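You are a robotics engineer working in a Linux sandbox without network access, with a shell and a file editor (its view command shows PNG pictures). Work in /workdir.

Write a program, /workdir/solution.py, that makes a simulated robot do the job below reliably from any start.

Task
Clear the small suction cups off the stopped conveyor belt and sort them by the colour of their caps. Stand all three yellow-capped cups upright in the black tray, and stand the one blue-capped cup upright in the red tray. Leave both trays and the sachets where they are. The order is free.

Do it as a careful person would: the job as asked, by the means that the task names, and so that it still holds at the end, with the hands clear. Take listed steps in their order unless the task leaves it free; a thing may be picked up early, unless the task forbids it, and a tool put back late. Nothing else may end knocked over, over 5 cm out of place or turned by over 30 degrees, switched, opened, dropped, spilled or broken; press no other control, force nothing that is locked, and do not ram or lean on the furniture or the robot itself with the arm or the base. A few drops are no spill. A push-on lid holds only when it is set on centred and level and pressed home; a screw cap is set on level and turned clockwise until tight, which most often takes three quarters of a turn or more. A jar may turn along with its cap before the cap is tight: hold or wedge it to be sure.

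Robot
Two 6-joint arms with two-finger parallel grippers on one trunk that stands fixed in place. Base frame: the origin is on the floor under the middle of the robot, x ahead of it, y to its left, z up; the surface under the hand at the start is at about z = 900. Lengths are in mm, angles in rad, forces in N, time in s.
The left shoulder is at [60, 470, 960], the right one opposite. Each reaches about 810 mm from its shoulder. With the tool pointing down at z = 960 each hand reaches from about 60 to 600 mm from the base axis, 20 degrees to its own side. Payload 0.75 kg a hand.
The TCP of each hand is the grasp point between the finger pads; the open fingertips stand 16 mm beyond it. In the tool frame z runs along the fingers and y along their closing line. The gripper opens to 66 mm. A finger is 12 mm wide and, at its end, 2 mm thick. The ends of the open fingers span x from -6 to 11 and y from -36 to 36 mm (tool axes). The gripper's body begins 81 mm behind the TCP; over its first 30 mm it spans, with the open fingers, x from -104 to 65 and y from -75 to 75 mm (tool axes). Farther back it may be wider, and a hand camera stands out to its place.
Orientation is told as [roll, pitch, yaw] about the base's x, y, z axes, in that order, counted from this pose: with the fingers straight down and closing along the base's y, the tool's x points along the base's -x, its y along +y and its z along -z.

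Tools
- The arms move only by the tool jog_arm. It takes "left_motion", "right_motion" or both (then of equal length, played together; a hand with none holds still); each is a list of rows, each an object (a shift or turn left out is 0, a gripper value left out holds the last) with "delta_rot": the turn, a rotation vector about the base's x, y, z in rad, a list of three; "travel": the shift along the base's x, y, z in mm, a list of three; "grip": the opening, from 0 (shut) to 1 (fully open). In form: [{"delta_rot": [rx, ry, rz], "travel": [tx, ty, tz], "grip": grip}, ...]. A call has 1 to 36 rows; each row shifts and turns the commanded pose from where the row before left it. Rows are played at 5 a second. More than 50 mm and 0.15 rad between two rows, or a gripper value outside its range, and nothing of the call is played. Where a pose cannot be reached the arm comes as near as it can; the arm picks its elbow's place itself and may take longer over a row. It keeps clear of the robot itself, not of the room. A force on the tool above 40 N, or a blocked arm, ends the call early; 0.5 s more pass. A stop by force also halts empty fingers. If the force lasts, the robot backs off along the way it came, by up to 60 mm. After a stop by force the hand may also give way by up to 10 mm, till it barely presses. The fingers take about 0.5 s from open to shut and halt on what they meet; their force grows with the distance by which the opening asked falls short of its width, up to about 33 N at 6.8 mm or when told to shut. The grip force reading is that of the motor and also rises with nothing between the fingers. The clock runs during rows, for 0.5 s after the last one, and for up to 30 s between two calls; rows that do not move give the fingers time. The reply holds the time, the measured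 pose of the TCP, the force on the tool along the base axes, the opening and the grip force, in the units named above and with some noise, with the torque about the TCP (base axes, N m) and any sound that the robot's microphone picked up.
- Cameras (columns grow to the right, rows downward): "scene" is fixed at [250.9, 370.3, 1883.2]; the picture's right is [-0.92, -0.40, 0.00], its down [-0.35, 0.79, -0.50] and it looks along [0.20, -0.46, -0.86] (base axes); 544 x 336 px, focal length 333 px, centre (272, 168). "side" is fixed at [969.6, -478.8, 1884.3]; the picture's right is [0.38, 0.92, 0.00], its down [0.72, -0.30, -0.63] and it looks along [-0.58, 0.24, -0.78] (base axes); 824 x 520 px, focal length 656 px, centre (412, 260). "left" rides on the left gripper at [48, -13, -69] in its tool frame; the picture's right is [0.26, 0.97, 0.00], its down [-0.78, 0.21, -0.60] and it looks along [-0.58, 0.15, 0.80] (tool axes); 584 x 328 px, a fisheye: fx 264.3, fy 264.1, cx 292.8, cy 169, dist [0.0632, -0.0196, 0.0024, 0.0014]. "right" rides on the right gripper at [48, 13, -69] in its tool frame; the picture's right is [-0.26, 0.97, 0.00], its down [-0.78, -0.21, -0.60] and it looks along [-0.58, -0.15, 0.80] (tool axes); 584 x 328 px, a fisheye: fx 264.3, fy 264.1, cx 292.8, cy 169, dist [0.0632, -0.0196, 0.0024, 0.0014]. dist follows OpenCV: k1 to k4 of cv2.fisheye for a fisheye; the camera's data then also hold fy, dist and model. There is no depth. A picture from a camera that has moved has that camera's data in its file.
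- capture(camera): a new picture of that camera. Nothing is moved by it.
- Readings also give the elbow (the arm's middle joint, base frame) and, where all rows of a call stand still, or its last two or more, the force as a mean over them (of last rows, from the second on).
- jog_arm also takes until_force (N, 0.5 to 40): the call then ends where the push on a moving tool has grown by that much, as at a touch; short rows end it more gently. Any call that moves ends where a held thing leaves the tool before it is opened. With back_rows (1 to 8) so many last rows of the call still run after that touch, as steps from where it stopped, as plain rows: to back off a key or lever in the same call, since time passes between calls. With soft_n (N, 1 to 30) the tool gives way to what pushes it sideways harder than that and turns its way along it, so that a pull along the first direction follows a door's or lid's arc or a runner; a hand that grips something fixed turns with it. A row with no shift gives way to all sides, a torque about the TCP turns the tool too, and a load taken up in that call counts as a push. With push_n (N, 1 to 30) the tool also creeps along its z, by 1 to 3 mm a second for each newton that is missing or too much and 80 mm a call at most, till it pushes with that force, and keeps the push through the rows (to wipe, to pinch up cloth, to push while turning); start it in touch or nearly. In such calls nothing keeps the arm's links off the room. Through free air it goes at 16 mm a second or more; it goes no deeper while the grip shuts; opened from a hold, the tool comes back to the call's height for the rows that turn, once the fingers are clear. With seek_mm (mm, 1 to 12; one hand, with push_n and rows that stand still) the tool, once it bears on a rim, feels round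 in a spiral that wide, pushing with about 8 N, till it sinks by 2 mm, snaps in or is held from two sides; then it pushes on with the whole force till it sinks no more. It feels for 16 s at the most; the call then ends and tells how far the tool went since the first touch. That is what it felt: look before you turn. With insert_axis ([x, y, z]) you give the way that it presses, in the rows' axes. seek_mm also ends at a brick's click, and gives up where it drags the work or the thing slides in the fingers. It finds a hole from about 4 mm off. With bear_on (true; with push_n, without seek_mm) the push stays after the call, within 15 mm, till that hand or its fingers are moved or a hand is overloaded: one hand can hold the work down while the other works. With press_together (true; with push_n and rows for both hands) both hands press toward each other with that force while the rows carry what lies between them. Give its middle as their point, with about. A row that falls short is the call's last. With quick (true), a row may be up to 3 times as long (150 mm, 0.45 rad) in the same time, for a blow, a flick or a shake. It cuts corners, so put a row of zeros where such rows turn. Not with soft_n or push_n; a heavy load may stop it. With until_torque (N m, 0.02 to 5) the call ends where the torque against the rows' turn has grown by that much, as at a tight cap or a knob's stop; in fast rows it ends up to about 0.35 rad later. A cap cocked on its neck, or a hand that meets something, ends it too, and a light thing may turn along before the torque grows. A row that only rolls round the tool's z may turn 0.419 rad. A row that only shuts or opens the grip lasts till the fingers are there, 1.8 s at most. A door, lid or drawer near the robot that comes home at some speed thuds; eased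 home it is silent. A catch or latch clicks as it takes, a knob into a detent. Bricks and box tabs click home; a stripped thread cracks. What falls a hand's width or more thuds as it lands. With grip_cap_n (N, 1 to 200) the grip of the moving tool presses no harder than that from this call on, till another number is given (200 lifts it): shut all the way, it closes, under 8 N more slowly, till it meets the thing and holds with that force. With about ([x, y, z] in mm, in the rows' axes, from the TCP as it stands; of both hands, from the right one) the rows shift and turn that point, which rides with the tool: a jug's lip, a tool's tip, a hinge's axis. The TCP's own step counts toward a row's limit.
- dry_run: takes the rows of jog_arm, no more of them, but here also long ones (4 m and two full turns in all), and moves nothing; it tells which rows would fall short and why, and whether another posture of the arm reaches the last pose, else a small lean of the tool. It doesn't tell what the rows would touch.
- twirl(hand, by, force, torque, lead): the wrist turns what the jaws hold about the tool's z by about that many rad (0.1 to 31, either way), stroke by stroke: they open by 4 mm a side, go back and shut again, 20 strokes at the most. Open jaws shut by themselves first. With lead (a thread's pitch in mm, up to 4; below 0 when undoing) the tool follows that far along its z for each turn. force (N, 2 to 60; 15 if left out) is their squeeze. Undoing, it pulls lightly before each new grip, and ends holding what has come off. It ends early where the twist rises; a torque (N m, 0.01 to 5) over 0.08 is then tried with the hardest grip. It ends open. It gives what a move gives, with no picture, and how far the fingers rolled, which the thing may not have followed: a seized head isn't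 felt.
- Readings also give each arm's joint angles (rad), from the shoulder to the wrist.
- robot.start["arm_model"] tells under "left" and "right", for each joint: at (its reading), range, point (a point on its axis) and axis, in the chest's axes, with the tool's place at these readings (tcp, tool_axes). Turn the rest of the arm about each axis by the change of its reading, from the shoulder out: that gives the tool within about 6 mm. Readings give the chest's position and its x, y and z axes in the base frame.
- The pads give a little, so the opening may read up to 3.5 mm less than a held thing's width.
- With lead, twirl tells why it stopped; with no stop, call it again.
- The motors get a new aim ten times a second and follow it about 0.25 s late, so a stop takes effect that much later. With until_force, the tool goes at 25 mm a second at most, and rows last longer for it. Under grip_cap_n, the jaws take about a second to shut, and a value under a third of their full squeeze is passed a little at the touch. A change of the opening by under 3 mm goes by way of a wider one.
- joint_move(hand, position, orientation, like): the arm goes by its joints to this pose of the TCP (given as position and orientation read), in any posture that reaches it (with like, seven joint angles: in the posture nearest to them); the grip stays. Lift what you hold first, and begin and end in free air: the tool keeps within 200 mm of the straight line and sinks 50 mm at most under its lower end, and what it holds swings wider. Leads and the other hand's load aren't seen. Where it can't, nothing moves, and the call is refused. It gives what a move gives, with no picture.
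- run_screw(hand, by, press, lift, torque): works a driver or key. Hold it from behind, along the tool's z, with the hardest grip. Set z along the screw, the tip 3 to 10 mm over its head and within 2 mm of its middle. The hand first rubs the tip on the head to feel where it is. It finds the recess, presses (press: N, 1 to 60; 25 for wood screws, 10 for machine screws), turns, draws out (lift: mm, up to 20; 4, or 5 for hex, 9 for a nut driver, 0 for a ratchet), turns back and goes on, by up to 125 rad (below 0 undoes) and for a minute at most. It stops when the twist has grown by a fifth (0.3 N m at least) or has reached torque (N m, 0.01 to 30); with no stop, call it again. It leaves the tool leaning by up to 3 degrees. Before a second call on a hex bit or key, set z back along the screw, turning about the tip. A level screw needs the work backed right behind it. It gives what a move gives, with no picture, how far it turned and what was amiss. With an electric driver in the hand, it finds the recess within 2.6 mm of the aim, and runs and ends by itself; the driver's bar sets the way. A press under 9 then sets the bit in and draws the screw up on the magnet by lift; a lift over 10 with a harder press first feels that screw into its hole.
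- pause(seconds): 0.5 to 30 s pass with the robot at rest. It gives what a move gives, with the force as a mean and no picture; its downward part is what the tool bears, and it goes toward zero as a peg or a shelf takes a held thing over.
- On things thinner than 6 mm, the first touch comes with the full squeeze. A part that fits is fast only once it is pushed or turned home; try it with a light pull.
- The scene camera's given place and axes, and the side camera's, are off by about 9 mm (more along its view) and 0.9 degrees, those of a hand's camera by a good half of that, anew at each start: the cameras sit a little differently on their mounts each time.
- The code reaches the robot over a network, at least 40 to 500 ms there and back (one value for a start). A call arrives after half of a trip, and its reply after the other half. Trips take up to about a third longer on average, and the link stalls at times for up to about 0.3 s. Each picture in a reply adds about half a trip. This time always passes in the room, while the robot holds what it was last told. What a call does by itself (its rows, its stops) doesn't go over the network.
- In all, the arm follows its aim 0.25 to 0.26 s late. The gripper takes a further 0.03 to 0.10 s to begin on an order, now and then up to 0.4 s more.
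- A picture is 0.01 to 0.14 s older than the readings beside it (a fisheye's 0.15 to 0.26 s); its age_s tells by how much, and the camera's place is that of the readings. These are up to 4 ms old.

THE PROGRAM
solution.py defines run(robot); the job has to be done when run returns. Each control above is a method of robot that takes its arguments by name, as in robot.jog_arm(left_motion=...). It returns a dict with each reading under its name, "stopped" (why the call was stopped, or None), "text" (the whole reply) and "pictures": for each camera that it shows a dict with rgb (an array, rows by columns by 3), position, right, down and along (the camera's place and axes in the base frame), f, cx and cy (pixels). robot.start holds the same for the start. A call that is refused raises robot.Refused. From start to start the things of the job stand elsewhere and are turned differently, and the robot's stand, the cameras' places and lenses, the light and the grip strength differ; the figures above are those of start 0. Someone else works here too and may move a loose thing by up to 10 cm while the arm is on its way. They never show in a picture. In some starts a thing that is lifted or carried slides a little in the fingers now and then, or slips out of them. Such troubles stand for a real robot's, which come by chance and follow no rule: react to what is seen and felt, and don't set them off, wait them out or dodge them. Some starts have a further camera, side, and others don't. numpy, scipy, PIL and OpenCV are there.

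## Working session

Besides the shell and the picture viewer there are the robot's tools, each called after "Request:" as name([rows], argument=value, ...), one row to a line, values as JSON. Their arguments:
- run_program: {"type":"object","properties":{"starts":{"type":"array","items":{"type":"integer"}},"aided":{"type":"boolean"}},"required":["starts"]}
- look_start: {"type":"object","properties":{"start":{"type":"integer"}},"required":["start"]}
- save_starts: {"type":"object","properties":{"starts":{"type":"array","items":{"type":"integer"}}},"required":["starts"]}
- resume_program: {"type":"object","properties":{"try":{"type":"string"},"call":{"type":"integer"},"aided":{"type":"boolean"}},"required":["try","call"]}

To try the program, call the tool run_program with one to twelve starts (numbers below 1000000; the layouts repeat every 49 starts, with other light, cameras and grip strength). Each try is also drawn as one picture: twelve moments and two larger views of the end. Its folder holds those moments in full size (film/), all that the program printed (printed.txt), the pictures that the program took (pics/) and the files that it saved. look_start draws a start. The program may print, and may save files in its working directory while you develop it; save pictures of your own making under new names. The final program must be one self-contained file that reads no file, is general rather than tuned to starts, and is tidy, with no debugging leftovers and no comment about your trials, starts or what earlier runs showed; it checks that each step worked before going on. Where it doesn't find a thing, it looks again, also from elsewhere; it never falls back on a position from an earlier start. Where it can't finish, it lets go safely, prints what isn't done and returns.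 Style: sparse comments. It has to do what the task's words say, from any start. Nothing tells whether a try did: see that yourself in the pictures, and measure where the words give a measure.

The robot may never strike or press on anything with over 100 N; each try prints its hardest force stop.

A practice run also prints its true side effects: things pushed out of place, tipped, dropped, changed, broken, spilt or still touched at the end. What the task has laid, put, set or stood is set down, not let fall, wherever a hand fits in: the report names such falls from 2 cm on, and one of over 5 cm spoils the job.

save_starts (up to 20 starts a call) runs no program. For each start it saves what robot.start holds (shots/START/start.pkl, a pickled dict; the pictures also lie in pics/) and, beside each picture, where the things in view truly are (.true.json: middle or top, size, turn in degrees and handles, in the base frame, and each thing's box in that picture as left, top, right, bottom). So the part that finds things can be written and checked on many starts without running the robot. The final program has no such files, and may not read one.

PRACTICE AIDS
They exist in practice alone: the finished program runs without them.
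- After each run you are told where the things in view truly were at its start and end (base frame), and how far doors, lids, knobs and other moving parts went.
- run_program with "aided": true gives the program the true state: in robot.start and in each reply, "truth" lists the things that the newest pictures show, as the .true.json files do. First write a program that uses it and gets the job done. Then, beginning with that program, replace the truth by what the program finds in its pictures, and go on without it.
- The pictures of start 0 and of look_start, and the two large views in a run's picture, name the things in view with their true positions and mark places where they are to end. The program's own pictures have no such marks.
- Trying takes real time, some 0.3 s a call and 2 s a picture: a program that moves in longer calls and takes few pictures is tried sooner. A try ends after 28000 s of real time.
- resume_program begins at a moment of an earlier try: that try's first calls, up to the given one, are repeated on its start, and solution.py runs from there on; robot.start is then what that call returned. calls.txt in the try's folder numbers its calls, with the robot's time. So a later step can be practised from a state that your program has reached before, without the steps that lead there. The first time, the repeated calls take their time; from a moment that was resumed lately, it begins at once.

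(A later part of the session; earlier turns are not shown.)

```bash
cd /workdir && sed -n 420,840p solution.py
```

```text
        self.edges = np.dstack([field.real, field.imag])

    def cap_overlap(self, middles, axes):
        """Intersection over union of the coloured patch and the part of the cap that would be in sight."""
        eye, axes = np.float32(self.view.position - middles), np.float32(axes)
        cos, reach, level = axes @ self.rays.T, eye @ self.rays.T, (eye * axes).sum(axis=1)[:, None]
        sin2 = 1.0001 - cos ** 2
        way = (level * cos - reach) / sin2
        height = level + way * cos
        apart2 = (eye ** 2).sum(axis=1)[:, None] + way * (2 * reach + way) - height ** 2

        def hits(radius, low, high):
            half = np.sqrt(np.maximum(radius ** 2 - apart2, 0) / sin2) * np.abs(cos)
            return (apart2 < radius ** 2) & (height + half > low) & (height - half < high)

        cap = hits(CAP_RADIUS, -9.5, 8) & ~np.where(level > 0, hits(7, 9, 16), hits(SKIRT_RADIUS, -21, -18))
        both = cap @ self.tint
        return both / (cap.sum(axis=1) + self.tint.sum() - both + 1)

    def rim_share(self, middles, axes, blur):
        """How much of the skirt's rim would lie along edges in the picture."""
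        first = unit(np.cross(axes, [0.36, 0.48, 0.8]))
        ring = circle(32) @ np.stack([first, np.cross(axes, first)], 1)
        pixels = self.view.project((middles - (CAP_MIDDLE - 0.5) * axes)[:, None] + SKIRT_RADIUS * ring)
        along = unit(np.roll(pixels, -1, 1) - np.roll(pixels, 1, 1)) @ [1, 1j]
        edges = sample(cv2.GaussianBlur(self.edges, (0, 0), blur), pixels) @ [1, 1j]
        return np.maximum(-(edges * along.conj() ** 2).real, 0).mean(axis=1)

    def fit(self, axis=None):
        """The best pose with that axis, or else on its side, by a random search that narrows: middle, axis, score."""
        random = np.random.default_rng(0)
        kept = 40 if axis is None else 15
        states = np.c_[np.tile(self.middle, (kept, 1)), np.linspace(0, 2 * np.pi, kept, endpoint=False)]
        for spread in (4.0, 3.0, 2.0, 1.5, 1.0, 0.6):
            states = np.repeat(states, 12, axis=0)
            states += spread * random.normal(size=states.shape) * [1, 1, 1, 0.05]
            states[:, :3] += 3 * spread * random.normal(size=(len(states), 1)) * self.sight
            middles = states[:, :3]
            axes = lying_axis(states[:, 3]) if axis is None else np.tile(axis, (len(states), 1))
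            scores = self.cap_overlap(middles, axes) + 0.7 * self.rim_share(middles, axes, max(spread / 2, 0.8))
            states = states[np.argsort(-scores)[:kept]]
        return middles[scores.argmax()], axes[scores.argmax()], scores.max()


def fit_cup(view, colour, guess):
    """The standing or fallen cup near the guess with its middle, or None."""
    patch = Patch(view, colour, guess)
    middle, _, standing = patch.fit(UP)
    lying, axis, fallen = patch.fit()
    middle, match = fit_cap(view, colour, middle, UP)
    if fallen > max(standing + 0.15, 0.85):
        return Cup(colour, lying[:2], bearing(axis)), lying
    if match > 0.5 and standing > 0.6:
        return Cup(colour, middle[:2]), middle


def locate(view, colour, guess, axis):
    """The middle of a cup with a known axis, or None. The cap's outline tells it best unless the skirt is in front."""
    middle, _, score = Patch(view, colour, guess).fit(axis)
    if axis @ unit(view.position - middle) > -0.3:
        outlined, match = max((fit_cap(view, colour, start, axis) for start in (guess, middle)), key=lambda fit: fit[1])
        if match > 0.42:
            return outlined
    return middle if score > 0.75 else None


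def cap_guesses(view, colour):
    """Rough middles of caps in a close picture: whole caps, which may touch, then any other patch of that colour."""
    guesses = [lifted(xy, BELT_Z + CAP_MIDDLE) for xy, _ in find_caps(view, colour)]
    mask = cv2.morphologyEx(np.uint8(colour_map(view.rgb, colour) > 0.3), cv2.MORPH_OPEN, np.ones((3, 3)))
    _, _, stats, centres = cv2.connectedComponentsWithStats(mask)
    patches = view.on_plane(centres[1:][stats[1:, cv2.CC_STAT_AREA] > 60], BELT_Z + CAP_MIDDLE)
    return guesses + [patch for patch in patches if all(dist(patch, guess) > 8 for guess in guesses)]


def see_cups(view):
    """The cups near a hand's camera, each with its middle."""
    cups = {}
    for colour in COUNT:
        for guess in cap_guesses(view, colour):
            away = np.linalg.norm(guess - view.position)
            cup, middle = away < 380 and fit_cup(view, colour, guess) or (None, None)
            if cup and abs(middle[2] - guess[2]) < 16 + 0.06 * away and not nearest(cups, colour, cup.xy, 20):
                cups[cup] = middle
    return cups


class Interrupted(Exception):
    """A step did not go as planned; the scene has to be looked at afresh."""


class Overloaded(Interrupted):
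    """A move was stopped by the force that the motors felt."""


def tool_axes(heading, lean):
    """Fingers down and leaning toward the heading, with their closing line level."""
    heading, lean = np.broadcast_arrays(heading, lean)
    turns = Rotation.from_euler("ZY", np.c_[heading.ravel(), -lean.ravel()]).as_matrix()
    return turns.reshape(heading.shape + (3, 3)) @ DOWNWARD


class Link:
    """The robot with its newest readings."""

    def __init__(self, robot):
        self.robot, self.reading = robot, robot.start
        self.casts = {camera: colour_cast(picture) for camera, picture in robot.start["pictures"].items()}

    def jog(self, hand, rows):
        try:
            self.reading = self.robot.jog_arm(**{hand + "_motion": rows})
        except self.robot.Refused as refusal:
            raise Interrupted(f"a move of the {hand} arm was refused: {refusal}")
        if self.reading["stopped"]:
            kind = Overloaded if "force" in self.reading["stopped"] else Interrupted
            raise kind(f"the {hand} arm {self.reading['stopped']}")

    def picture(self, camera):
        return self.robot.capture(camera=camera)["pictures"][camera]


class Arm:
    def __init__(self, link, hand):
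        self.link, self.hand = link, hand
        start = link.reading
        self.shoulder = start["chest position"] + start["arm_model"][hand]["point"][1] @ np.array(start["chest axes"])
        self.side = np.sign(self.shoulder[1])
        self.open_views = [tool_view(start["pictures"][hand], self.pose)]
        self.mount = self.open_views[0].position
        self.parked = False

    @property
    def pose(self):
        return read_pose(self.link.reading, self.hand)

    @property
    def position(self):
        return self.pose[0]

    @property
    def width(self):
        return self.link.reading[self.hand + "_width"]

    @property
    def holds(self):
        return 8 < self.width < 38

    def local(self, point):
        position, axes = self.pose
        return (point - position) @ axes

    def wrist(self, position, axes):
        """Where the wrist is from the shoulder when the tool has that pose."""
        return position - HAND_LENGTH * axes[..., 2] - self.shoulder

    def within_reach(self, position, axes, reach=REACH + 6):
        """The position, drawn in toward the shoulder if the wrist would be too far out."""
        wrist = self.wrist(position, axes)
        excess = np.hypot(*wrist[:2]) - np.sqrt(reach ** 2 - wrist[2] ** 2)
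        return position - max(excess, 0) * lifted(unit(wrist[:2]), 0.0)

    def twist(self, position, axes):
        """How far the hand is turned about the vertical from facing away from its shoulder."""
        angle = bearing(axes[..., 1]) - np.pi / 2 - bearing(self.wrist(position, axes))
        return (angle + np.pi) % (2 * np.pi) - np.pi

    def strain(self, position, axes):
        """A cost for poses near the end of the reach or with an awkward wrist."""
        wrist = self.wrist(position, axes)
        span = np.linalg.norm(wrist, axis=-1)
        bend = np.arccos(np.clip((span ** 2 + FOREARM ** 2 - UPPER_ARM ** 2) / (2 * span * FOREARM), -1, 1))
        slope = np.arcsin(wrist[..., 2] / span) - bend
        forearm = tool_axes(bearing(wrist), slope + np.pi / 2)
        under, aside, ahead = np.einsum("...i,...ij->j...", axes[..., 2], forearm)
        roll = np.degrees(np.abs(np.arctan2(aside, under - 0.08)))
        twist = np.degrees(np.abs(self.twist(position, axes)))
        limits = (span - REACH) * 10, roll - 55, twist - 138, np.degrees(np.arccos(ahead)) - 112
        return 0.05 * np.maximum(span - 550, 0) + 0.03 * (roll + twist) + np.maximum(limits, 0).sum(axis=0)

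    def shift(self, travel, rotation=np.zeros(3), step=35.0, rest=0, width=None):
        count = int(np.ceil(max(np.linalg.norm(travel) / step, np.linalg.norm(rotation) / 0.13, 1)))
        row = {"travel": (travel / count).tolist(), "delta_rot": (rotation / count).tolist()}
        if width is not None:
            row["grip"] = width / FULL_WIDTH
        rows = [row] * count + [{"travel": [0, 0, 0]}] * rest
        self.parked = False
        for first in range(0, len(rows), 36):
            self.link.jog(self.hand, rows[first:first + 36])

    def move(self, position, axes=None, step=35.0, **options):
        """The soft joints leave the tool off its command, so each move is reckoned from the reading."""
        axes = self.pose[1] if axes is None else axes
        position = self.within_reach(position, axes)
        if abs(self.twist(position, axes) - self.twist(*self.pose)) > 2.6:
            # The shortest turn might lead round the back, where the wrist has its stop.
            half = (self.position + position) / 2
            self.move(half, tool_axes(bearing(half - self.shoulder), 0.4), step)
        for tries_left in range(5, -1, -1):
            now, axes_now = self.pose
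            try:
                return self.shift(position - now, Rotation.from_matrix(axes @ axes_now.T).as_rotvec(), step, **options)
            except Overloaded:
                # Joint friction alone stops a stretched arm at times; near the belt it may be a real touch.
                if not tries_left or position[2] < self.position[2] < BELT_Z + 70:
                    raise
                step = 8.0

    def rise(self, z, **options):
        """Go up without stretching the arm further."""
        reach = max(np.linalg.norm(self.wrist(*self.pose)), REACH - 25)
        for _ in range(3):
            position, axes = self.pose
            if position[2] < z - 5:
                self.move(self.within_reach(lifted(position, z), axes, reach), **options)

    def lower(self, z):
        """Go down in small steps till the hand no longer follows, which should be at that height."""
        heights = [self.position[2]]
        while heights[-1] > z - 26 and len(heights) < 60:
            self.shift(-4 * UP)
            heights.append(self.position[2])
            # Friction can hold the arm for a few steps, so an early halt has to last longer.
            count = 3 if heights[-1] < z + 7 else 5
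            if len(heights) > count and heights[-1 - count] - heights[-1] < 1.2 * count:
                return self.shift(3 * count * UP)
        raise Interrupted("the cup found no floor")

    def grip(self, width):
        self.shift(np.zeros(3), width=width, rest=1)

    def park(self):
        if not self.parked:
            self.rise(BELT_Z + 130)
            heading = -0.7 * self.side
            place = lifted(self.shoulder[:2] + turn2(heading) @ [220, 0], BELT_Z + 210)
            self.move(place, tool_axes(heading, 0.0), step=45, width=FULL_WIDTH)
            self.parked = True

    def look(self):
        picture = self.link.picture(self.hand)
        if self.width > FULL_WIDTH - 1 and len(self.open_views) < 3:
            self.open_views.append(tool_view(picture, self.pose))
            mount, score = fit_mount(self.open_views, FULL_WIDTH)
            if score > 0.35:
                self.mount = mount
        view = View(picture, self.link.casts[self.hand])
        position, axes = self.pose
        view.position = position + axes @ self.mount
        return view

    def balls(self):
        """Balls that cover the arm, as middles and radii."""
        position, axes = self.pose
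        elbow = np.array(self.link.reading[self.hand + "_elbow"], float)
        wrist = self.shoulder + self.wrist(position, axes)
        joints = [self.shoulder - 60 * UP, self.shoulder, elbow, wrist, position - 110 * axes[:, 2], position]
        chain = np.c_[joints, [75, 60, 55, 50, 95, 35]]
        return np.vstack([np.linspace(a, b, 8) for a, b in zip(chain, chain[1:])])


@dataclass
class Transfer:
    """A cup's way in one grasp: into its tray, or by an offset to a stop with other tool axes."""
    score: float
    cup: Cup
    arm: Arm
    axes: np.ndarray
    offset: np.ndarray = None
    end_axes: np.ndarray = None
    lean: int = None  # an index into LEANS


def hand_balls(side, width):
    """The low parts of a hand as balls in the tool frame: camera, motor, finger rail and fingers."""
    balls = [(53, -14 * side, -76, 16)] + [(x, y, -97, 17) for x in (-90, -55) for y in (-20, 20)]
    balls += [(26, y, -86, 13) for y in range(-62, 63, 31)]
    for back in range(0, 64, 7):
        for x in (-1 - 0.37 * back, 9 + 0.25 * back):
            for y in (width / 2, width / 2 + min(2 + 0.4 * back, 24)):
                balls += [(x, y, 15.5 - back, 0), (x, -y, 15.5 - back, 0)]
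    return np.array(balls, float)


def gap(beside, above):
    return np.hypot(np.maximum(beside, 0), np.maximum(above, 0)) + np.minimum(np.maximum(beside, above), 0)


def both(first, second):
    """The score of two steps together: the worse one decides."""
    return np.minimum(first, second) + 0.05 * np.maximum(first, second)


def best_index(scores):
    return np.unravel_index(np.argmax(scores), scores.shape)


class Layout:
    """Where the cups and trays stand, and how a hand fits between them."""

    def __init__(self, cups, trays):
        self.cups, self.trays = cups, trays

    def floor(self, xy):
        inside = np.max([tray.depth(xy) for tray in self.trays.values()], axis=0) > 0
        return BELT_Z + TRAY_FLOOR * inside

    def is_sorted(self, cup):
        tray = self.trays.get(TRAY_OF[cup.colour])
        return tray is not None and tray.depth(cup.xy) > RIM_WIDTH

    def clearance(self, points, radii, cup):
        """The least gap between balls and everything but that cup; a rim's place is less sure than a cup's."""
        gaps = []
        for other in self.cups:
            if other is not cup:
                apart = np.linalg.norm(points[..., :2] - other.xy, axis=-1)
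                above = points[..., 2] - self.floor(other.xy)
                gaps += [gap(apart - radius, above - top) for radius, top in other.steps]
        for tray in self.trays.values():
            beside = np.abs(tray.depth(points) - RIM_WIDTH / 2) - RIM_WIDTH / 2
            gaps.append(gap(0.6 * beside, points[..., 2] - BELT_Z - RIM_HEIGHT))
        return (np.min(gaps, axis=0) - radii).min(axis=-1)

    def room(self, cup, spots):
        """How much room the cup itself would have on each spot."""
        ring = circle(24) * cup.steps[0][0]
        return self.clearance(lifted(spots[:, None] + ring, BELT_Z + TRAY_FLOOR), 0, cup)[:, None, None]

    def scores(self, arm, cup, spots, axes, picking):
        """How well the hand fits round the cup on each spot, for a table of tool axes."""
        tcp = lifted(spots, self.floor(spots) + resting_height(cup.axis))[:, None, None] - axes @ HOLD
        axes = np.broadcast_to(axes, tcp.shape + (3,))
        strain = arm.strain(tcp, axes)
        fit = strain < 38
        balls = hand_balls(arm.side, PICK_WIDTH if picking else RELEASE_WIDTH)
        if picking:
            balls = np.vstack([balls - [0, 0, back, 0] for back in (0, 16, 32)])
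        points = tcp[fit][:, None] + balls[:, :3] @ axes[fit].swapaxes(1, 2)
        over_belt = (points[..., 2] - balls[:, 3] - BELT_Z)[:, balls[:, 3] > 0].min(axis=1)
        scores = np.full(fit.shape, -99.0)
        scores[fit] = np.minimum(np.minimum(self.clearance(points, balls[:, 3], cup), over_belt), 20) - strain[fit]
        return scores

    def postures(self, arm, cup, spots, picking):
        """For a standing cup on each spot and for each lean, the score and the tool axes of the best heading."""
        axes = tool_axes(bearing(spots - arm.shoulder[:2])[:, None, None] + TURNS, LEANS[:, None])
        scores = self.scores(arm, cup, spots, axes, picking) - 4 * np.abs(LEANS[:, None] - 0.45)
        if not picking:
            scores = np.minimum(scores, self.room(cup, spots))
        best = scores.argmax(axis=-1)[..., None]
        return np.take_along_axis(scores, best, 2)[..., 0], np.take_along_axis(axes, best[..., None, None], 2)[:, :, 0]

    def tray_spots(self, cup):
        tray = self.trays[TRAY_OF[cup.colour]]
        grid = [(x, y) for x in (-24, 0, 24) for y in np.linspace(-PITCH, PITCH, 7)]
        return tray.xy + np.array(grid) @ turn2(-tray.yaw)

    def belt_spots(self):
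        """Spots on the belt between the two trays."""
        first, second = (tray.xy for tray in self.trays.values())
        across = turn2(np.pi / 2) @ unit(second - first)
        spots = np.array([first + share * (second - first) + aside * across
                          for share in np.linspace(0.2, 0.8, 13) for aside in np.linspace(-70, 70, 7)])
        return spots[np.max([tray.depth(spots) for tray in self.trays.values()], axis=0) < -30]

    def drops(self, arm, cup):
        """For each lean, the best way to stand the cup in its tray: scores, spots and tool axes.

        A row along the tray's middle is filled from the far end.
        """
        tray, spots = self.trays[TRAY_OF[cup.colour]], self.tray_spots(cup)
        far = -PITCH if tray.local(arm.shoulder)[1] > 0 else PITCH
        row = {0: 0} if COUNT[cup.colour] == 1 else {far: 0, 0: 3, -far: 2}
        taken = [tray.local(c.xy)[1] for c in self.cups if c is not cup and tray.depth(c.xy) > 0]
        row = {y: cost for y, cost in row.items() if all(abs(y - t) > 30 for t in taken)} or row
        across, along = tray.local(spots).T
        costs = np.min([np.hypot(0.12 * across, 0.35 * (along - y)) + row[y] for y in row], axis=0)
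        scores, axes = self.postures(arm, cup, spots, False)
        best, leans = np.argmax(scores - costs[:, None], axis=0), np.arange(len(LEANS))
        return scores[best, leans] - costs[best] / 2, spots[best], axes[best, leans]

    def ways_standing(self, arms, cups):
        """Transfers straight into the trays, and if none is good, to a spot from where that can be done."""
        picks = {(cup, arm): self.postures(arm, cup, cup.xy[None], True) for cup in cups for arm in arms}
        drops = {(cup, arm): self.drops(arm, cup)[0] for cup in cups for arm in arms}
        ways = []
        for (cup, arm), (scores, axes) in picks.items():
            total = both(scores[0], drops[cup, arm])
            ways.append(Transfer(total.max(), cup, arm, axes[0, total.argmax()], lean=total.argmax()))
        spots = self.belt_spots()
        if any(way.score > 5 for way in ways) or not len(spots):
            return ways
        for cup in cups:
            onward = [both(self.postures(arm, cup, spots, True)[0], drops[cup, arm]) for arm in arms]
            for arm in arms:
                (scores, axes), (ends, end_axes) = picks[cup, arm], self.postures(arm, cup, spots, False)
                total = both(both(scores, ends), np.max(onward, axis=(0, 2))[:, None]) - 4
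                spot, lean = best_index(total)
                ways.append(Transfer(total.max(), cup, arm, axes[0, lean], spots[spot] - cup.xy, end_axes[spot, lean]))
        return ways

    def ways_fallen(self, arms, cup):
        """Transfers that stand a fallen cup up by leaning the hand over, or first lay it where that can be done."""
        offsets = np.vstack([cup.xy, self.belt_spots(), self.tray_spots(cup)]) - cup.xy
        turns = np.radians(np.arange(0, 360, 15))[:, None]
        axes = tool_axes(cup.heading + turns, WIDE_LEANS)
        room = self.room(cup, cup.xy + offsets) + 8
        room[0] = 99
        ways, grasps, onward = [], [], -99
        for arm in arms:
            fits = np.minimum(self.scores(arm, cup, cup.xy + offsets, axes, True), room)
            for sign, flip in ((1, 0), (-1, len(turns) // 2)):
                # The closing fingers line up a cup that lies a little askew.
                skew = np.arccos(sign * np.cos(turns))
                picks = fits[0] - 20 * skew - 99 * (skew > 0.6)
                tilts = np.abs(FALLEN_TILT - sign * (WIDE_LEANS - WIDE_LEANS[:, None]))
                stands = fits.max(axis=(0, 1)) - 6 * tilts - 99 * (tilts > 0.5)
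                onward = np.maximum(onward, np.roll(both(fits, stands.max(axis=1)).max(axis=2), flip, axis=1))
                grasps.append((arm, fits, picks, flip))
                total = both(picks, stands.max(axis=1))
```

```bash
cd /workdir && sed -n 840,1240p solution.py
```

```text
                total = both(picks, stands.max(axis=1))
                first, lean = best_index(total)
                end = stands[lean].argmax()
                spot, heading = best_index(fits[..., end])
                ways.append(Transfer(total.max(), cup, arm, axes[first, lean], offsets[spot], axes[heading, end]))
        if any(way.score > 3 for way in ways):
            return ways
        for arm, fits, picks, flip in grasps:
            total = both(both(fits, picks.max(axis=0)), np.roll(onward, flip, axis=1)[..., None]) - 4
            spot, heading, lean = best_index(total)
            first = picks[:, lean].argmax()
            ways.append(Transfer(total.max(), cup, arm, axes[first, lean], offsets[spot], axes[heading, lean]))
        return ways

    def plan(self, arms, cups):
        """The best next transfer for one of these cups, or None."""
        ways = self.ways_standing(arms, [cup for cup in cups if not cup.fallen])
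        ways += [way for cup in cups if cup.fallen for way in self.ways_fallen(arms, cup)]
        return max((way for way in ways if way.score > -30), key=lambda way: way.score, default=None)


def times_in(records, cup):
    return sum(other.colour == cup.colour and dist(other.xy, cup.xy) < 20 for other in records)


def align(cups, others, limit):
    """The shift that lays the most cups onto the others, and how many those are."""
    best, best_count, best_value = np.zeros(2), 0, 0.0
    for shift in [b.xy - a.xy for a in cups for b in others if a.colour == b.colour and dist(a.xy, b.xy) < limit]:
        pairs = [(cup, nearest(others, cup.colour, cup.xy + shift, 16)) for cup in cups]
        shifts = [other.xy - cup.xy for cup, other in pairs if other]
        value = len(shifts) - 0.9 * np.linalg.norm(shift) / limit
        if value > best_value:
            best, best_count, best_value = np.mean(shifts, axis=0), len(shifts), value
    return best, best_count


def merge_cups(sightings):
    """Join what several pictures show, and keep the surest cups of each colour."""
    groups = []
    for cup, weight in sightings:
        same = [g for g in groups if g[0][0].colour == cup.colour and dist(g[0][0].xy, cup.xy) < 25]
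        if same:
            same[0].append((cup, weight))
        else:
            groups.append([(cup, weight)])
    groups.sort(key=lambda group: -sum(weight for _, weight in group))
    cups = [Cup(group[0][0].colour, np.mean([cup.xy for cup, _ in group], axis=0)) for group in groups]
    return [cup for colour, count in COUNT.items() for cup in [c for c in cups if c.colour == colour][:count]]


def merge_trays(trays):
    best = max(trays, key=lambda tray: tray.score)
    return replace(best, xy=np.mean([tray.xy for tray in trays if dist(tray.xy, best.xy) < 35], axis=0))


class FixedCamera:
    """A fixed camera is not quite where it is said to be; shift corrects the places that it gives."""

    def __init__(self, name):
        self.name, self.shift, self.trays = name, np.zeros(2), {}

    def view(self, link, arms):
        view = View(link.picture(self.name), link.casts[self.name])
        hidden = np.zeros(view.rgb.shape[:2], np.uint8)
        for *middle, radius in np.vstack([arm.balls() for arm in arms]):
            size = view.focal[0] * radius / max((middle - view.position) @ view.axes[2], 100)
            cv2.circle(hidden, np.int32(view.project(np.array(middle))).tolist(), int(size), 1, -1)
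        return view, hidden == 0


class Scene(Layout):
    """The layout as the cameras show it, and what has been learnt about single cups."""

    def __init__(self, link, arms):
        super().__init__([], {})
        self.link, self.arms = link, arms
        self.cameras = [FixedCamera(name) for name in ("side", "scene") if name in link.casts]
        self.stood = []  # set down and seen upright
        self.failed = []  # one entry for each transfer that was broken off
        self.missed = []  # one entry for each time that a hand's camera did not find it
        self.unsurveyed = []  # their places do not come from the fixed cameras

    def failures(self, cup):
        return times_in(self.failed, cup)

    def lacking(self, colour):
        return COUNT[colour] - sum(cup.colour == colour for cup in self.cups)

    def complete(self):
        return len(self.trays) == len(TRAY_SIZE) and not any(self.lacking(colour) for colour in COUNT)

    def correct(self, cup, xy):
        """Take over from a hand's camera where a cup is, and with that how far the fixed cameras are off."""
        shift = xy - cup.xy
        if cup in self.unsurveyed:
            cup.xy = xy
            return
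        for camera in self.cameras:
            camera.shift = camera.shift + shift
        for thing in [*{*self.cups, *self.stood, *self.failed, *self.missed}, *self.trays.values()]:
            thing.xy = thing.xy + shift

    def assume_nearer(self, cup):
        """A cup that seems just out of reach may not be so; the hand's camera will tell."""
        shoulder = min((arm.shoulder for arm in self.arms), key=lambda place: dist(place, cup.xy))
        cup.xy = cup.xy + 9 * unit(shoulder[:2] - cup.xy)
        self.unsurveyed.append(cup)

    def put_tray(self, tray):
        """Note a tray's place; the cups in it have gone along if it was moved."""
        before = self.trays.get(tray.colour)
        if before and dist(before.xy, tray.xy) > 18:
            for cup in {*self.cups, *self.stood}:
                if before.depth(cup.xy) > 0:
                    cup.xy = cup.xy + tray.xy - before.xy
        self.trays[tray.colour] = tray

    def survey(self):
        for arm in self.arms:
            arm.park()
        sightings, trays = [], {colour: [] for colour in TRAY_SIZE}
        for camera in self.cameras:
            view, visible = camera.view(self.link, self.arms)
            sightings.append([(Cup(colour, xy + camera.shift), share)
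                              for colour in COUNT for xy, share in find_caps(view, colour)])
            for colour in TRAY_SIZE:
                tray = find_tray(view, visible, colour, camera.trays.get(colour))
                camera.trays.pop(colour, None)
                if tray.score > 0.4:
                    camera.trays[colour] = tray
                    trays[colour].append((camera, tray))
        if len(sightings) == 2:
            shift, count = align(*([cup for cup, _ in seen] for seen in sightings), 70)
            for camera, seen, part in zip(self.cameras, sightings, (0.5, -0.5)):
                if count >= 2:
                    camera.shift = camera.shift + part * shift
                    for cup, _ in seen:
                        cup.xy = cup.xy + part * shift
        for colour, found in trays.items():
            if found:
                self.put_tray(merge_trays([replace(t, xy=t.xy + c.shift) for c, t in found]))
            else:
                self.trays.pop(colour, None)
        fallen = [cup for cup in self.cups if cup.fallen]
        self.cups = merge_cups([(cup, share) for cup, share in sum(sightings, []) if times_in(self.missed, cup) < 3])
        for before in fallen:
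            (nearest(self.cups, before.colour, before.xy, 22) or before).heading = before.heading
        self.unsurveyed = []
        if not self.complete():
            self.search()
        self.confirm_stood()

    def confirm_stood(self):
        """A cup counts as stood for as long as it is seen in its tray where it was set."""
        before, self.stood = self.stood, []
        for cup in before:
            now = nearest(self.cups, cup.colour, cup.xy, 22) or nearest(self.unsurveyed, cup.colour, cup.xy, 45)
            if now and now not in self.stood and self.is_sorted(now) and not now.fallen:
                self.stood.append(now)
            elif self.is_sorted(cup):
                self.failed.append(cup)

    def search(self):
        """Look along the belt with the hands' cameras for what the fixed ones did not show."""
        for arm in self.arms:
            for heading in -arm.side * np.array([0.8, 0.45, 0.1]):
                if not self.complete():
                    arm.move(lifted(arm.shoulder[:2] + turn2(heading) @ [470, 0], BELT_Z + 170),
                             tool_axes(heading, 0.1), rest=1)
                    self.add_seen(arm.look())
            arm.park()

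    def add_seen(self, view):
        seen = [cup for cup in see_cups(view) if all(lo < c < hi for c, (lo, hi) in zip(cup.xy, AREA))]
        known = [nearest(seen, cup.colour, cup.xy, 45) for cup in self.cups]
        for cup in seen:
            if cup not in known and self.lacking(cup.colour):
                self.cups.append(cup)
                self.unsurveyed.append(cup)
        for colour in TRAY_SIZE.keys() - self.trays.keys():
            tray = find_tray(view, np.ones(view.rgb.shape[:2], bool), colour)
            if tray.score > 0.45:
                self.trays[colour] = tray

    def follow_trays(self):
        """Look past the arms whether a tray has been moved since the survey."""
        views, changed = [camera.view(self.link, self.arms) for camera in self.cameras], False
        for colour, tray in self.trays.items():
            gain, moved = 0.0, []
            for camera, (view, visible) in zip(self.cameras, views):
                if colour in camera.trays:
                    before = camera.trays[colour]
                    now, kept = find_tray(view, visible, colour, before), find_tray(view, visible, colour, before, 8)
                    if now.score > 0.4:
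                        gain = max(gain, now.score - kept.score)
                        moved.append((camera, now))
            if gain > 0.15:
                self.put_tray(merge_trays([replace(t, xy=t.xy + c.shift) for c, t in moved]))
                changed |= dist(tray.xy, self.trays[colour].xy) > 10
        return changed

    def recognise(self, cup, seen):
        """Which of the cups that a hand's camera shows is this one: its neighbours should lie right too."""
        def support(found):
            shift = found.xy - cup.xy
            matches = {nearest(seen, c.colour, c.xy + shift, 10 + 0.18 * dist(c.xy, cup.xy)) for c in self.cups}
            return len(matches - {None}) - np.linalg.norm(shift) / 30

        # Far off, it may have been moved; if a new survey says no, then the fixed cameras are off.
        within = 60 if times_in(self.missed, cup) else 24
        near = [c for c in seen if c.colour == cup.colour and dist(c.xy, cup.xy) < within]
        return max(near, key=support, default=None)


class Load:
    """A cup in a hand, with its middle and axis in the tool frame."""

    def __init__(self, arm, cup, height_error):
        self.arm, self.cup, self.height_error = arm, cup, height_error
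        self.middle, self.axis = HOLD, unit(cup.axis @ arm.pose[1] * [1, 0, 1])

    def check(self):
        """See whether the cup is still there and how far it has slid in the fingers; gives its middle."""
        position, axes = self.arm.pose
        middle = locate(self.arm.look(), self.cup.colour, position + axes @ self.middle, axes @ self.axis)
        if not self.arm.holds:
            raise Interrupted(f"the {self.cup.colour} cup slipped out")
        if middle is not None and np.all(np.abs(self.arm.local(middle) - HOLD) < (25, 7, 25)):
            self.middle = self.arm.local(middle)
        return position + axes @ self.middle

    def above(self, spot, z, axes):
        """Where the tool is when the cup's lowest point is over that spot at that height."""
        return lifted(spot, z + self.height_error + resting_height(axes @ self.axis)) - axes @ self.middle

    def lift(self):
        for _ in range(2):
            self.arm.rise(self.above(self.cup.xy, BELT_Z + CARRY, self.arm.pose[1])[2], step=15)
            before = self.middle
            self.check()
            if np.linalg.norm(self.middle - before) < 6:
                return

    def carry(self, spot, axes):
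        self.arm.move(self.above(spot, BELT_Z + CARRY, axes), axes, step=25, rest=1)

    def set_down(self, spot, floor, axes):
        """Lower the cup till it rests, let go and draw back; gives the cup as it is then seen."""
        arm, colour = self.arm, self.cup.colour
        self.check()
        arm.move(self.above(spot, floor + 40, axes), axes, step=15)
        arm.move(self.above(spot, floor + 22, axes), axes, step=10)
        arm.lower(self.above(spot, floor, axes)[2])
        middle = self.check()
        if arm.position[2] > self.above(spot, floor + 19, axes)[2]:
            raise Interrupted(f"the {colour} cup met something")
        arm.grip(RELEASE_WIDTH)
        arm.move(arm.position + 25 * UP, step=10)
        arm.move(middle - 60 * axes[:, 2], step=15, rest=1)
        found = fit_cup(arm.look(), colour, middle)
        if found is None or np.linalg.norm(found[1] - middle) > 30:
            raise Interrupted(f"the {colour} cup is not seen where it was set")
        return found[0]


class Job:
    def __init__(self, robot):
        self.link = Link(robot)
        self.arms = [Arm(self.link, hand) for hand in HANDS]
        self.scene = Scene(self.link, self.arms)

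    def approach(self, arm, cup, axes):
        """Find the cup with the hand's camera from some way off; gives its middle and the tool axes for it."""
        middle = lifted(cup.xy, self.scene.floor(cup.xy) + resting_height(cup.axis))
        arm.move(middle - axes @ HOLD - 135 * axes[:, 2], axes, rest=1)
        seen = see_cups(arm.look())
        found = self.scene.recognise(cup, seen)
        if found is None:
            self.scene.missed.append(cup)
            raise Interrupted(f"the {cup.colour} cup is not where it was")
        self.scene.correct(cup, found.xy)
        planned = replace(cup)
        cup.heading = found.heading
        if cup.axis @ planned.axis < 0.9:
            raise Interrupted(f"the {cup.colour} cup {'lies on its side' if cup.fallen else 'stands after all'}")
        if cup.fallen:
            axes = turn((cup.heading - planned.heading) * UP) @ axes
        if arm.strain(seen[found] - axes @ HOLD, axes) > 90:
            raise Interrupted(f"the {cup.colour} cup is farther out than it seemed")
        return seen[found], axes

    def pick(self, arm, cup, axes):
        """Steer the fingers round the cap by the hand's camera, and close them."""
        middle, axes = self.approach(arm, cup, axes)
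        for away, gain in [(55, 1), (18, 1), (0, 0.9)] + [(0, 0.7)] * 5:
            position, aim = arm.position, axes if away > 18 else arm.pose[1]
            way = middle + 1.5 * UP - aim @ HOLD - away * aim[:, 2] - position
            arm.move(position + gain * way, aim, step=20, rest=1, width=PICK_WIDTH)
            before, middle = middle, locate(arm.look(), cup.colour, middle, cup.axis)
            if middle is None or np.linalg.norm(middle - before) > 7 + away / 4:
                raise Interrupted(f"the {cup.colour} cup has moved")
            off = arm.local(middle + 1.5 * UP) - HOLD
            if np.all(np.abs(off) < (3, 4, 3.5)):
                break
        if np.any(np.abs(off) > (5, 7, 5)):
            raise Interrupted("the fingers did not get round the cap")
        self.scene.correct(cup, middle[:2])
        arm.grip(0.0)
        if not 22 < arm.width < (34 if cup.fallen else 31):
            arm.grip(PICK_WIDTH)
            raise Interrupted(f"the fingers did not get hold of the {cup.colour} cup")
        return Load(arm, cup, middle[2] - self.scene.floor(cup.xy) - resting_height(cup.axis))

    def bring(self, load, transfer):
        """Carry the cup over its place, following a tray that is moved; gives the spot and the tool axes."""
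        if transfer.offset is not None:
            spot = load.cup.xy + transfer.offset
            load.carry(spot, transfer.end_axes)
            return spot, transfer.end_axes
        for _ in range(3):
            _, spots, axes = self.scene.drops(load.arm, load.cup)
            load.carry(spots[transfer.lean], axes[transfer.lean])
            if not self.scene.follow_trays():
                return spots[transfer.lean], axes[transfer.lean]
        raise Interrupted("the trays do not stay in place")

    def transfer(self, transfer):
        arm, cup = transfer.arm, transfer.cup
        load = self.pick(arm, cup, transfer.axes)
        first_axes = arm.pose[1]
        try:
            load.lift()
            spot, axes = self.bring(load, transfer)
            found = load.set_down(spot, self.scene.floor(spot), axes)
        except Interrupted:
            if arm.holds:
                load.lift()
                load.carry(cup.xy, first_axes)
                load.set_down(cup.xy, self.scene.floor(cup.xy), first_axes)
            raise
        cup.xy, cup.heading = found.xy, found.heading
        if not cup.fallen:
            self.scene.stood.append(cup)

    def let_go(self, arm):
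        """Open the hand, but only once a cup in it rests on something, and lift it clear."""
        with suppress(Interrupted):
            if arm.holds:
                arm.lower(BELT_Z + CAP_MIDDLE + 5)
        with suppress(Interrupted):
            arm.grip(max(RELEASE_WIDTH, arm.width))
            arm.rise(BELT_Z + 130, step=15)

    def next_transfer(self):
        """What to do next, with cups that have given trouble last; None when nothing can be done."""
        scene = self.scene
        if len(scene.trays) < len(TRAY_SIZE):
            return None
        todo = [cup for cup in scene.cups if cup not in scene.stood and scene.failures(cup) < 6]
        easy = [cup for cup in todo if scene.failures(cup) < 3]
        transfer = scene.plan(self.arms, easy) or scene.plan(self.arms, todo)
        for _ in range(2):
            if transfer is None:
                for cup in todo:
                    scene.assume_nearer(cup)
                transfer = scene.plan(self.arms, todo)
        return transfer

    def work(self):
        idle = 0
        for rounds_left in range(30, -1, -1):
            transfer = None
            try:
                self.scene.survey()
                if len(self.scene.stood) == sum(COUNT.values()) or idle == 2 or not rounds_left:
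                    return
                transfer = self.next_transfer()
                idle = 0 if transfer else idle + 1
                if transfer:
                    self.transfer(transfer)
            except Interrupted as reason:
                print(f"Looking again: {reason}.")
                if transfer:
                    self.scene.failed.append(transfer.cup)
                    self.let_go(transfer.arm)

    def report(self):
        for colour, count in COUNT.items():
            done = sum(cup.colour == colour for cup in self.scene.stood)
            verdict = "Done" if done == count else "Not done"
            print(f"{verdict}: {done} of {count} {colour}-capped cups seen standing in the {TRAY_OF[colour]} tray.")


def run(robot):
    job = Job(robot)
    job.work()
    job.report()
```

```bash
cd /workdir && ls runs | tail -42; d=$(ls -d runs/*412* | tail -1); echo $d; ls $d $d/pics $d/film; cat $d/printed.txt; cat $d/calls.txt | head -150
```

```text
016_start251
016_start252
016_start259
016_start260
016_start261
016_start262
017_start400
017_start401
017_start402
017_start403
017_start404
017_start405
017_start406
017_start407
017_start408
017_start409
017_start410
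017_start411
018_start412
018_start413
018_start414
018_start415
018_start416
018_start417
018_start418
018_start419
018_start420
018_start421
018_start422
018_start423
019_start424
019_start425
019_start426
019_start427
019_start428
019_start429
019_start430
019_start431
019_start432
019_start433
019_start434
019_start435
runs/018_start412
runs/018_start412:
calls.txt
film
film.png
pics
printed.txt
solution.py

runs/018_start412/film:
00_0s.png
01_24s.png
02_46s.png
03_64s.png
04_84s.png
05_108s.png
06_144s.png
07_180s.png
08_209s.png
09_247s.png
10_298s.png
11_335s.png

runs/018_start412/pics:
000_left.json
000_left.png
000_right.json
000_right.png
000_scene.json
000_scene.png
000_side.json
000_side.png
003_side.json
003_side.png
004_scene.json
004_scene.png
007_left.json
007_left.png
009_left.json
009_left.png
015_side.json
015_side.png
017_scene.json
017_scene.png
019_left.json
019_left.png
022_left.json
022_left.png
024_left.json
024_left.png
026_left.json
026_left.png
031_left.json
031_left.png
034_side.json
034_side.png
035_scene.json
035_scene.png
036_left.json
036_left.png
050_left.json
050_left.png
055_left.json
055_left.png
059_side.json
059_side.png
060_scene.json
060_scene.png
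062_right.json
062_right.png
065_right.json
065_right.png
068_right.json
068_right.png
070_right.json
070_right.png
075_right.json
075_right.png
077_side.json
077_side.png
078_scene.json
078_scene.png
079_right.json
079_right.png
099_right.json
099_right.png
104_right.json
104_right.png
107_side.json
107_side.png
108_scene.json
108_scene.png
111_left.json
111_left.png
113_left.json
113_left.png
115_left.json
115_left.png
117_left.json
117_left.png
124_left.json
124_left.png
127_left.json
127_left.png
147_left.json
147_left.png
152_left.json
152_left.png
156_side.json
156_side.png
157_scene.json
157_scene.png
159_right.json
159_right.png
161_right.json
161_right.png
164_right.json
164_right.png
166_right.json
166_right.png
170_right.json
170_right.png
172_side.json
172_side.png
174_scene.json
174_scene.png
175_right.json
175_right.png
188_right.json
188_right.png
192_right.json
192_right.png
196_side.json
196_side.png
197_scene.json
197_scene.png
199_left.json
199_left.png
201_left.json
201_left.png
203_left.json
203_left.png
206_left.json
206_left.png
210_left.json
210_left.png
212_left.json
212_left.png
225_left.json
225_left.png
230_left.json
230_left.png
234_side.json
234_side.png
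235_scene.json
235_scene.png
237_right.json
237_right.png
239_right.json
239_right.png
241_right.json
241_right.png
243_right.json
243_right.png
248_right.json
248_right.png
250_side.json
250_side.png
251_scene.json
251_scene.png
252_right.json
252_right.png
268_right.json
268_right.png
272_right.json
272_right.png
275_side.json
275_side.png
276_scene.json
276_scene.png
Looking again: the blue cup has moved.
Done: 3 of 3 yellow-capped cups seen standing in the black tray.
Done: 1 of 1 blue-capped cups seen standing in the red tray.
1 1.9 s jog_arm
2 4.0 s jog_arm
3 4.3 s capture
4 7.5 s capture
5 13.7 s jog_arm
6 13.9 s capture
7 16.9 s jog_arm
8 17.2 s capture
9 18.7 s jog_arm
10 20.2 s jog_arm
11 21.2 s jog_arm
12 23.6 s jog_arm
13 23.9 s capture
14 25.4 s capture
15 29.2 s jog_arm
16 29.6 s capture
17 32.7 s jog_arm
18 33.0 s capture
19 34.9 s jog_arm
20 35.2 s capture
21 36.8 s jog_arm
22 37.2 s capture
23 39.4 s jog_arm
24 41.4 s jog_arm
25 42.6 s jog_arm
26 43.0 s capture
27 46.0 s jog_arm
28 46.4 s capture
29 46.9 s capture
30 49.2 s capture
31 51.1 s jog_arm
32 52.5 s jog_arm
33 53.5 s jog_arm
34 54.6 s jog_arm
35 55.6 s jog_arm
36 56.6 s jog_arm
37 57.7 s jog_arm
38 58.8 s jog_arm
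39 59.8 s jog_arm
40 60.9 s jog_arm
41 61.9 s jog_arm
42 62.3 s capture
43 64.4 s jog_arm
44 65.8 s jog_arm
45 67.4 s jog_arm
46 67.8 s capture
47 69.3 s jog_arm
48 71.8 s jog_arm
49 72.1 s capture
50 73.7 s capture
51 78.6 s jog_arm
52 78.9 s capture
53 82.0 s jog_arm
54 82.3 s capture
55 84.0 s jog_arm
56 84.3 s capture
57 85.8 s jog_arm
58 86.2 s capture
59 88.3 s jog_arm
60 90.3 s jog_arm
61 91.8 s jog_arm
62 92.1 s capture
63 94.9 s jog_arm
64 95.2 s capture
65 95.8 s capture
66 98.2 s capture
67 100.0 s jog_arm
68 101.4 s jog_arm
69 102.5 s jog_arm
70 103.5 s jog_arm
71 104.6 s jog_arm
72 105.6 s jog_arm
73 106.7 s jog_arm
74 107.7 s jog_arm
75 108.8 s jog_arm
76 109.8 s jog_arm
77 110.9 s jog_arm
78 111.9 s jog_arm
79 113.0 s jog_arm
80 114.0 s jog_arm
81 115.1 s jog_arm
82 116.2 s jog_arm
83 116.5 s capture
84 118.0 s jog_arm
85 119.4 s jog_arm
86 121.3 s jog_arm
87 121.5 s capture
88 123.1 s jog_arm
89 125.7 s jog_arm
90 126.0 s capture
91 127.5 s capture
92 135.3 s jog_arm
93 135.6 s capture
94 137.8 s jog_arm
95 138.2 s capture
96 139.9 s jog_arm
97 140.2 s capture
98 141.7 s jog_arm
99 142.0 s capture
100 143.7 s jog_arm
101 145.4 s jog_arm
102 147.4 s jog_arm
103 149.8 s jog_arm
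104 151.3 s jog_arm
105 151.6 s capture
106 154.6 s jog_arm
107 155.0 s capture
108 156.9 s jog_arm
109 158.3 s jog_arm
110 159.3 s jog_arm
111 160.4 s jog_arm
112 161.4 s jog_arm
113 162.5 s jog_arm
114 163.6 s jog_arm
115 164.6 s jog_arm
116 165.6 s jog_arm
117 166.7 s jog_arm
118 167.7 s jog_arm
119 168.7 s jog_arm
120 169.8 s jog_arm
121 170.8 s jog_arm
122 171.8 s jog_arm
123 172.9 s jog_arm
124 173.9 s jog_arm
125 174.2 s capture
126 176.8 s jog_arm
127 178.2 s jog_arm
128 180.0 s jog_arm
129 180.4 s capture
130 181.9 s jog_arm
131 182.9 s jog_arm
132 185.6 s jog_arm
133 186.0 s capture
134 187.5 s capture
135 192.0 s jog_arm
136 192.4 s capture
137 195.2 s jog_arm
138 195.5 s capture
139 197.4 s jog_arm
140 197.8 s capture
141 199.2 s jog_arm
142 199.5 s capture
143 201.2 s jog_arm
144 203.2 s jog_arm
145 204.6 s jog_arm
146 205.0 s capture
147 207.8 s jog_arm
148 208.1 s capture
149 208.6 s capture
150 210.7 s capture
```

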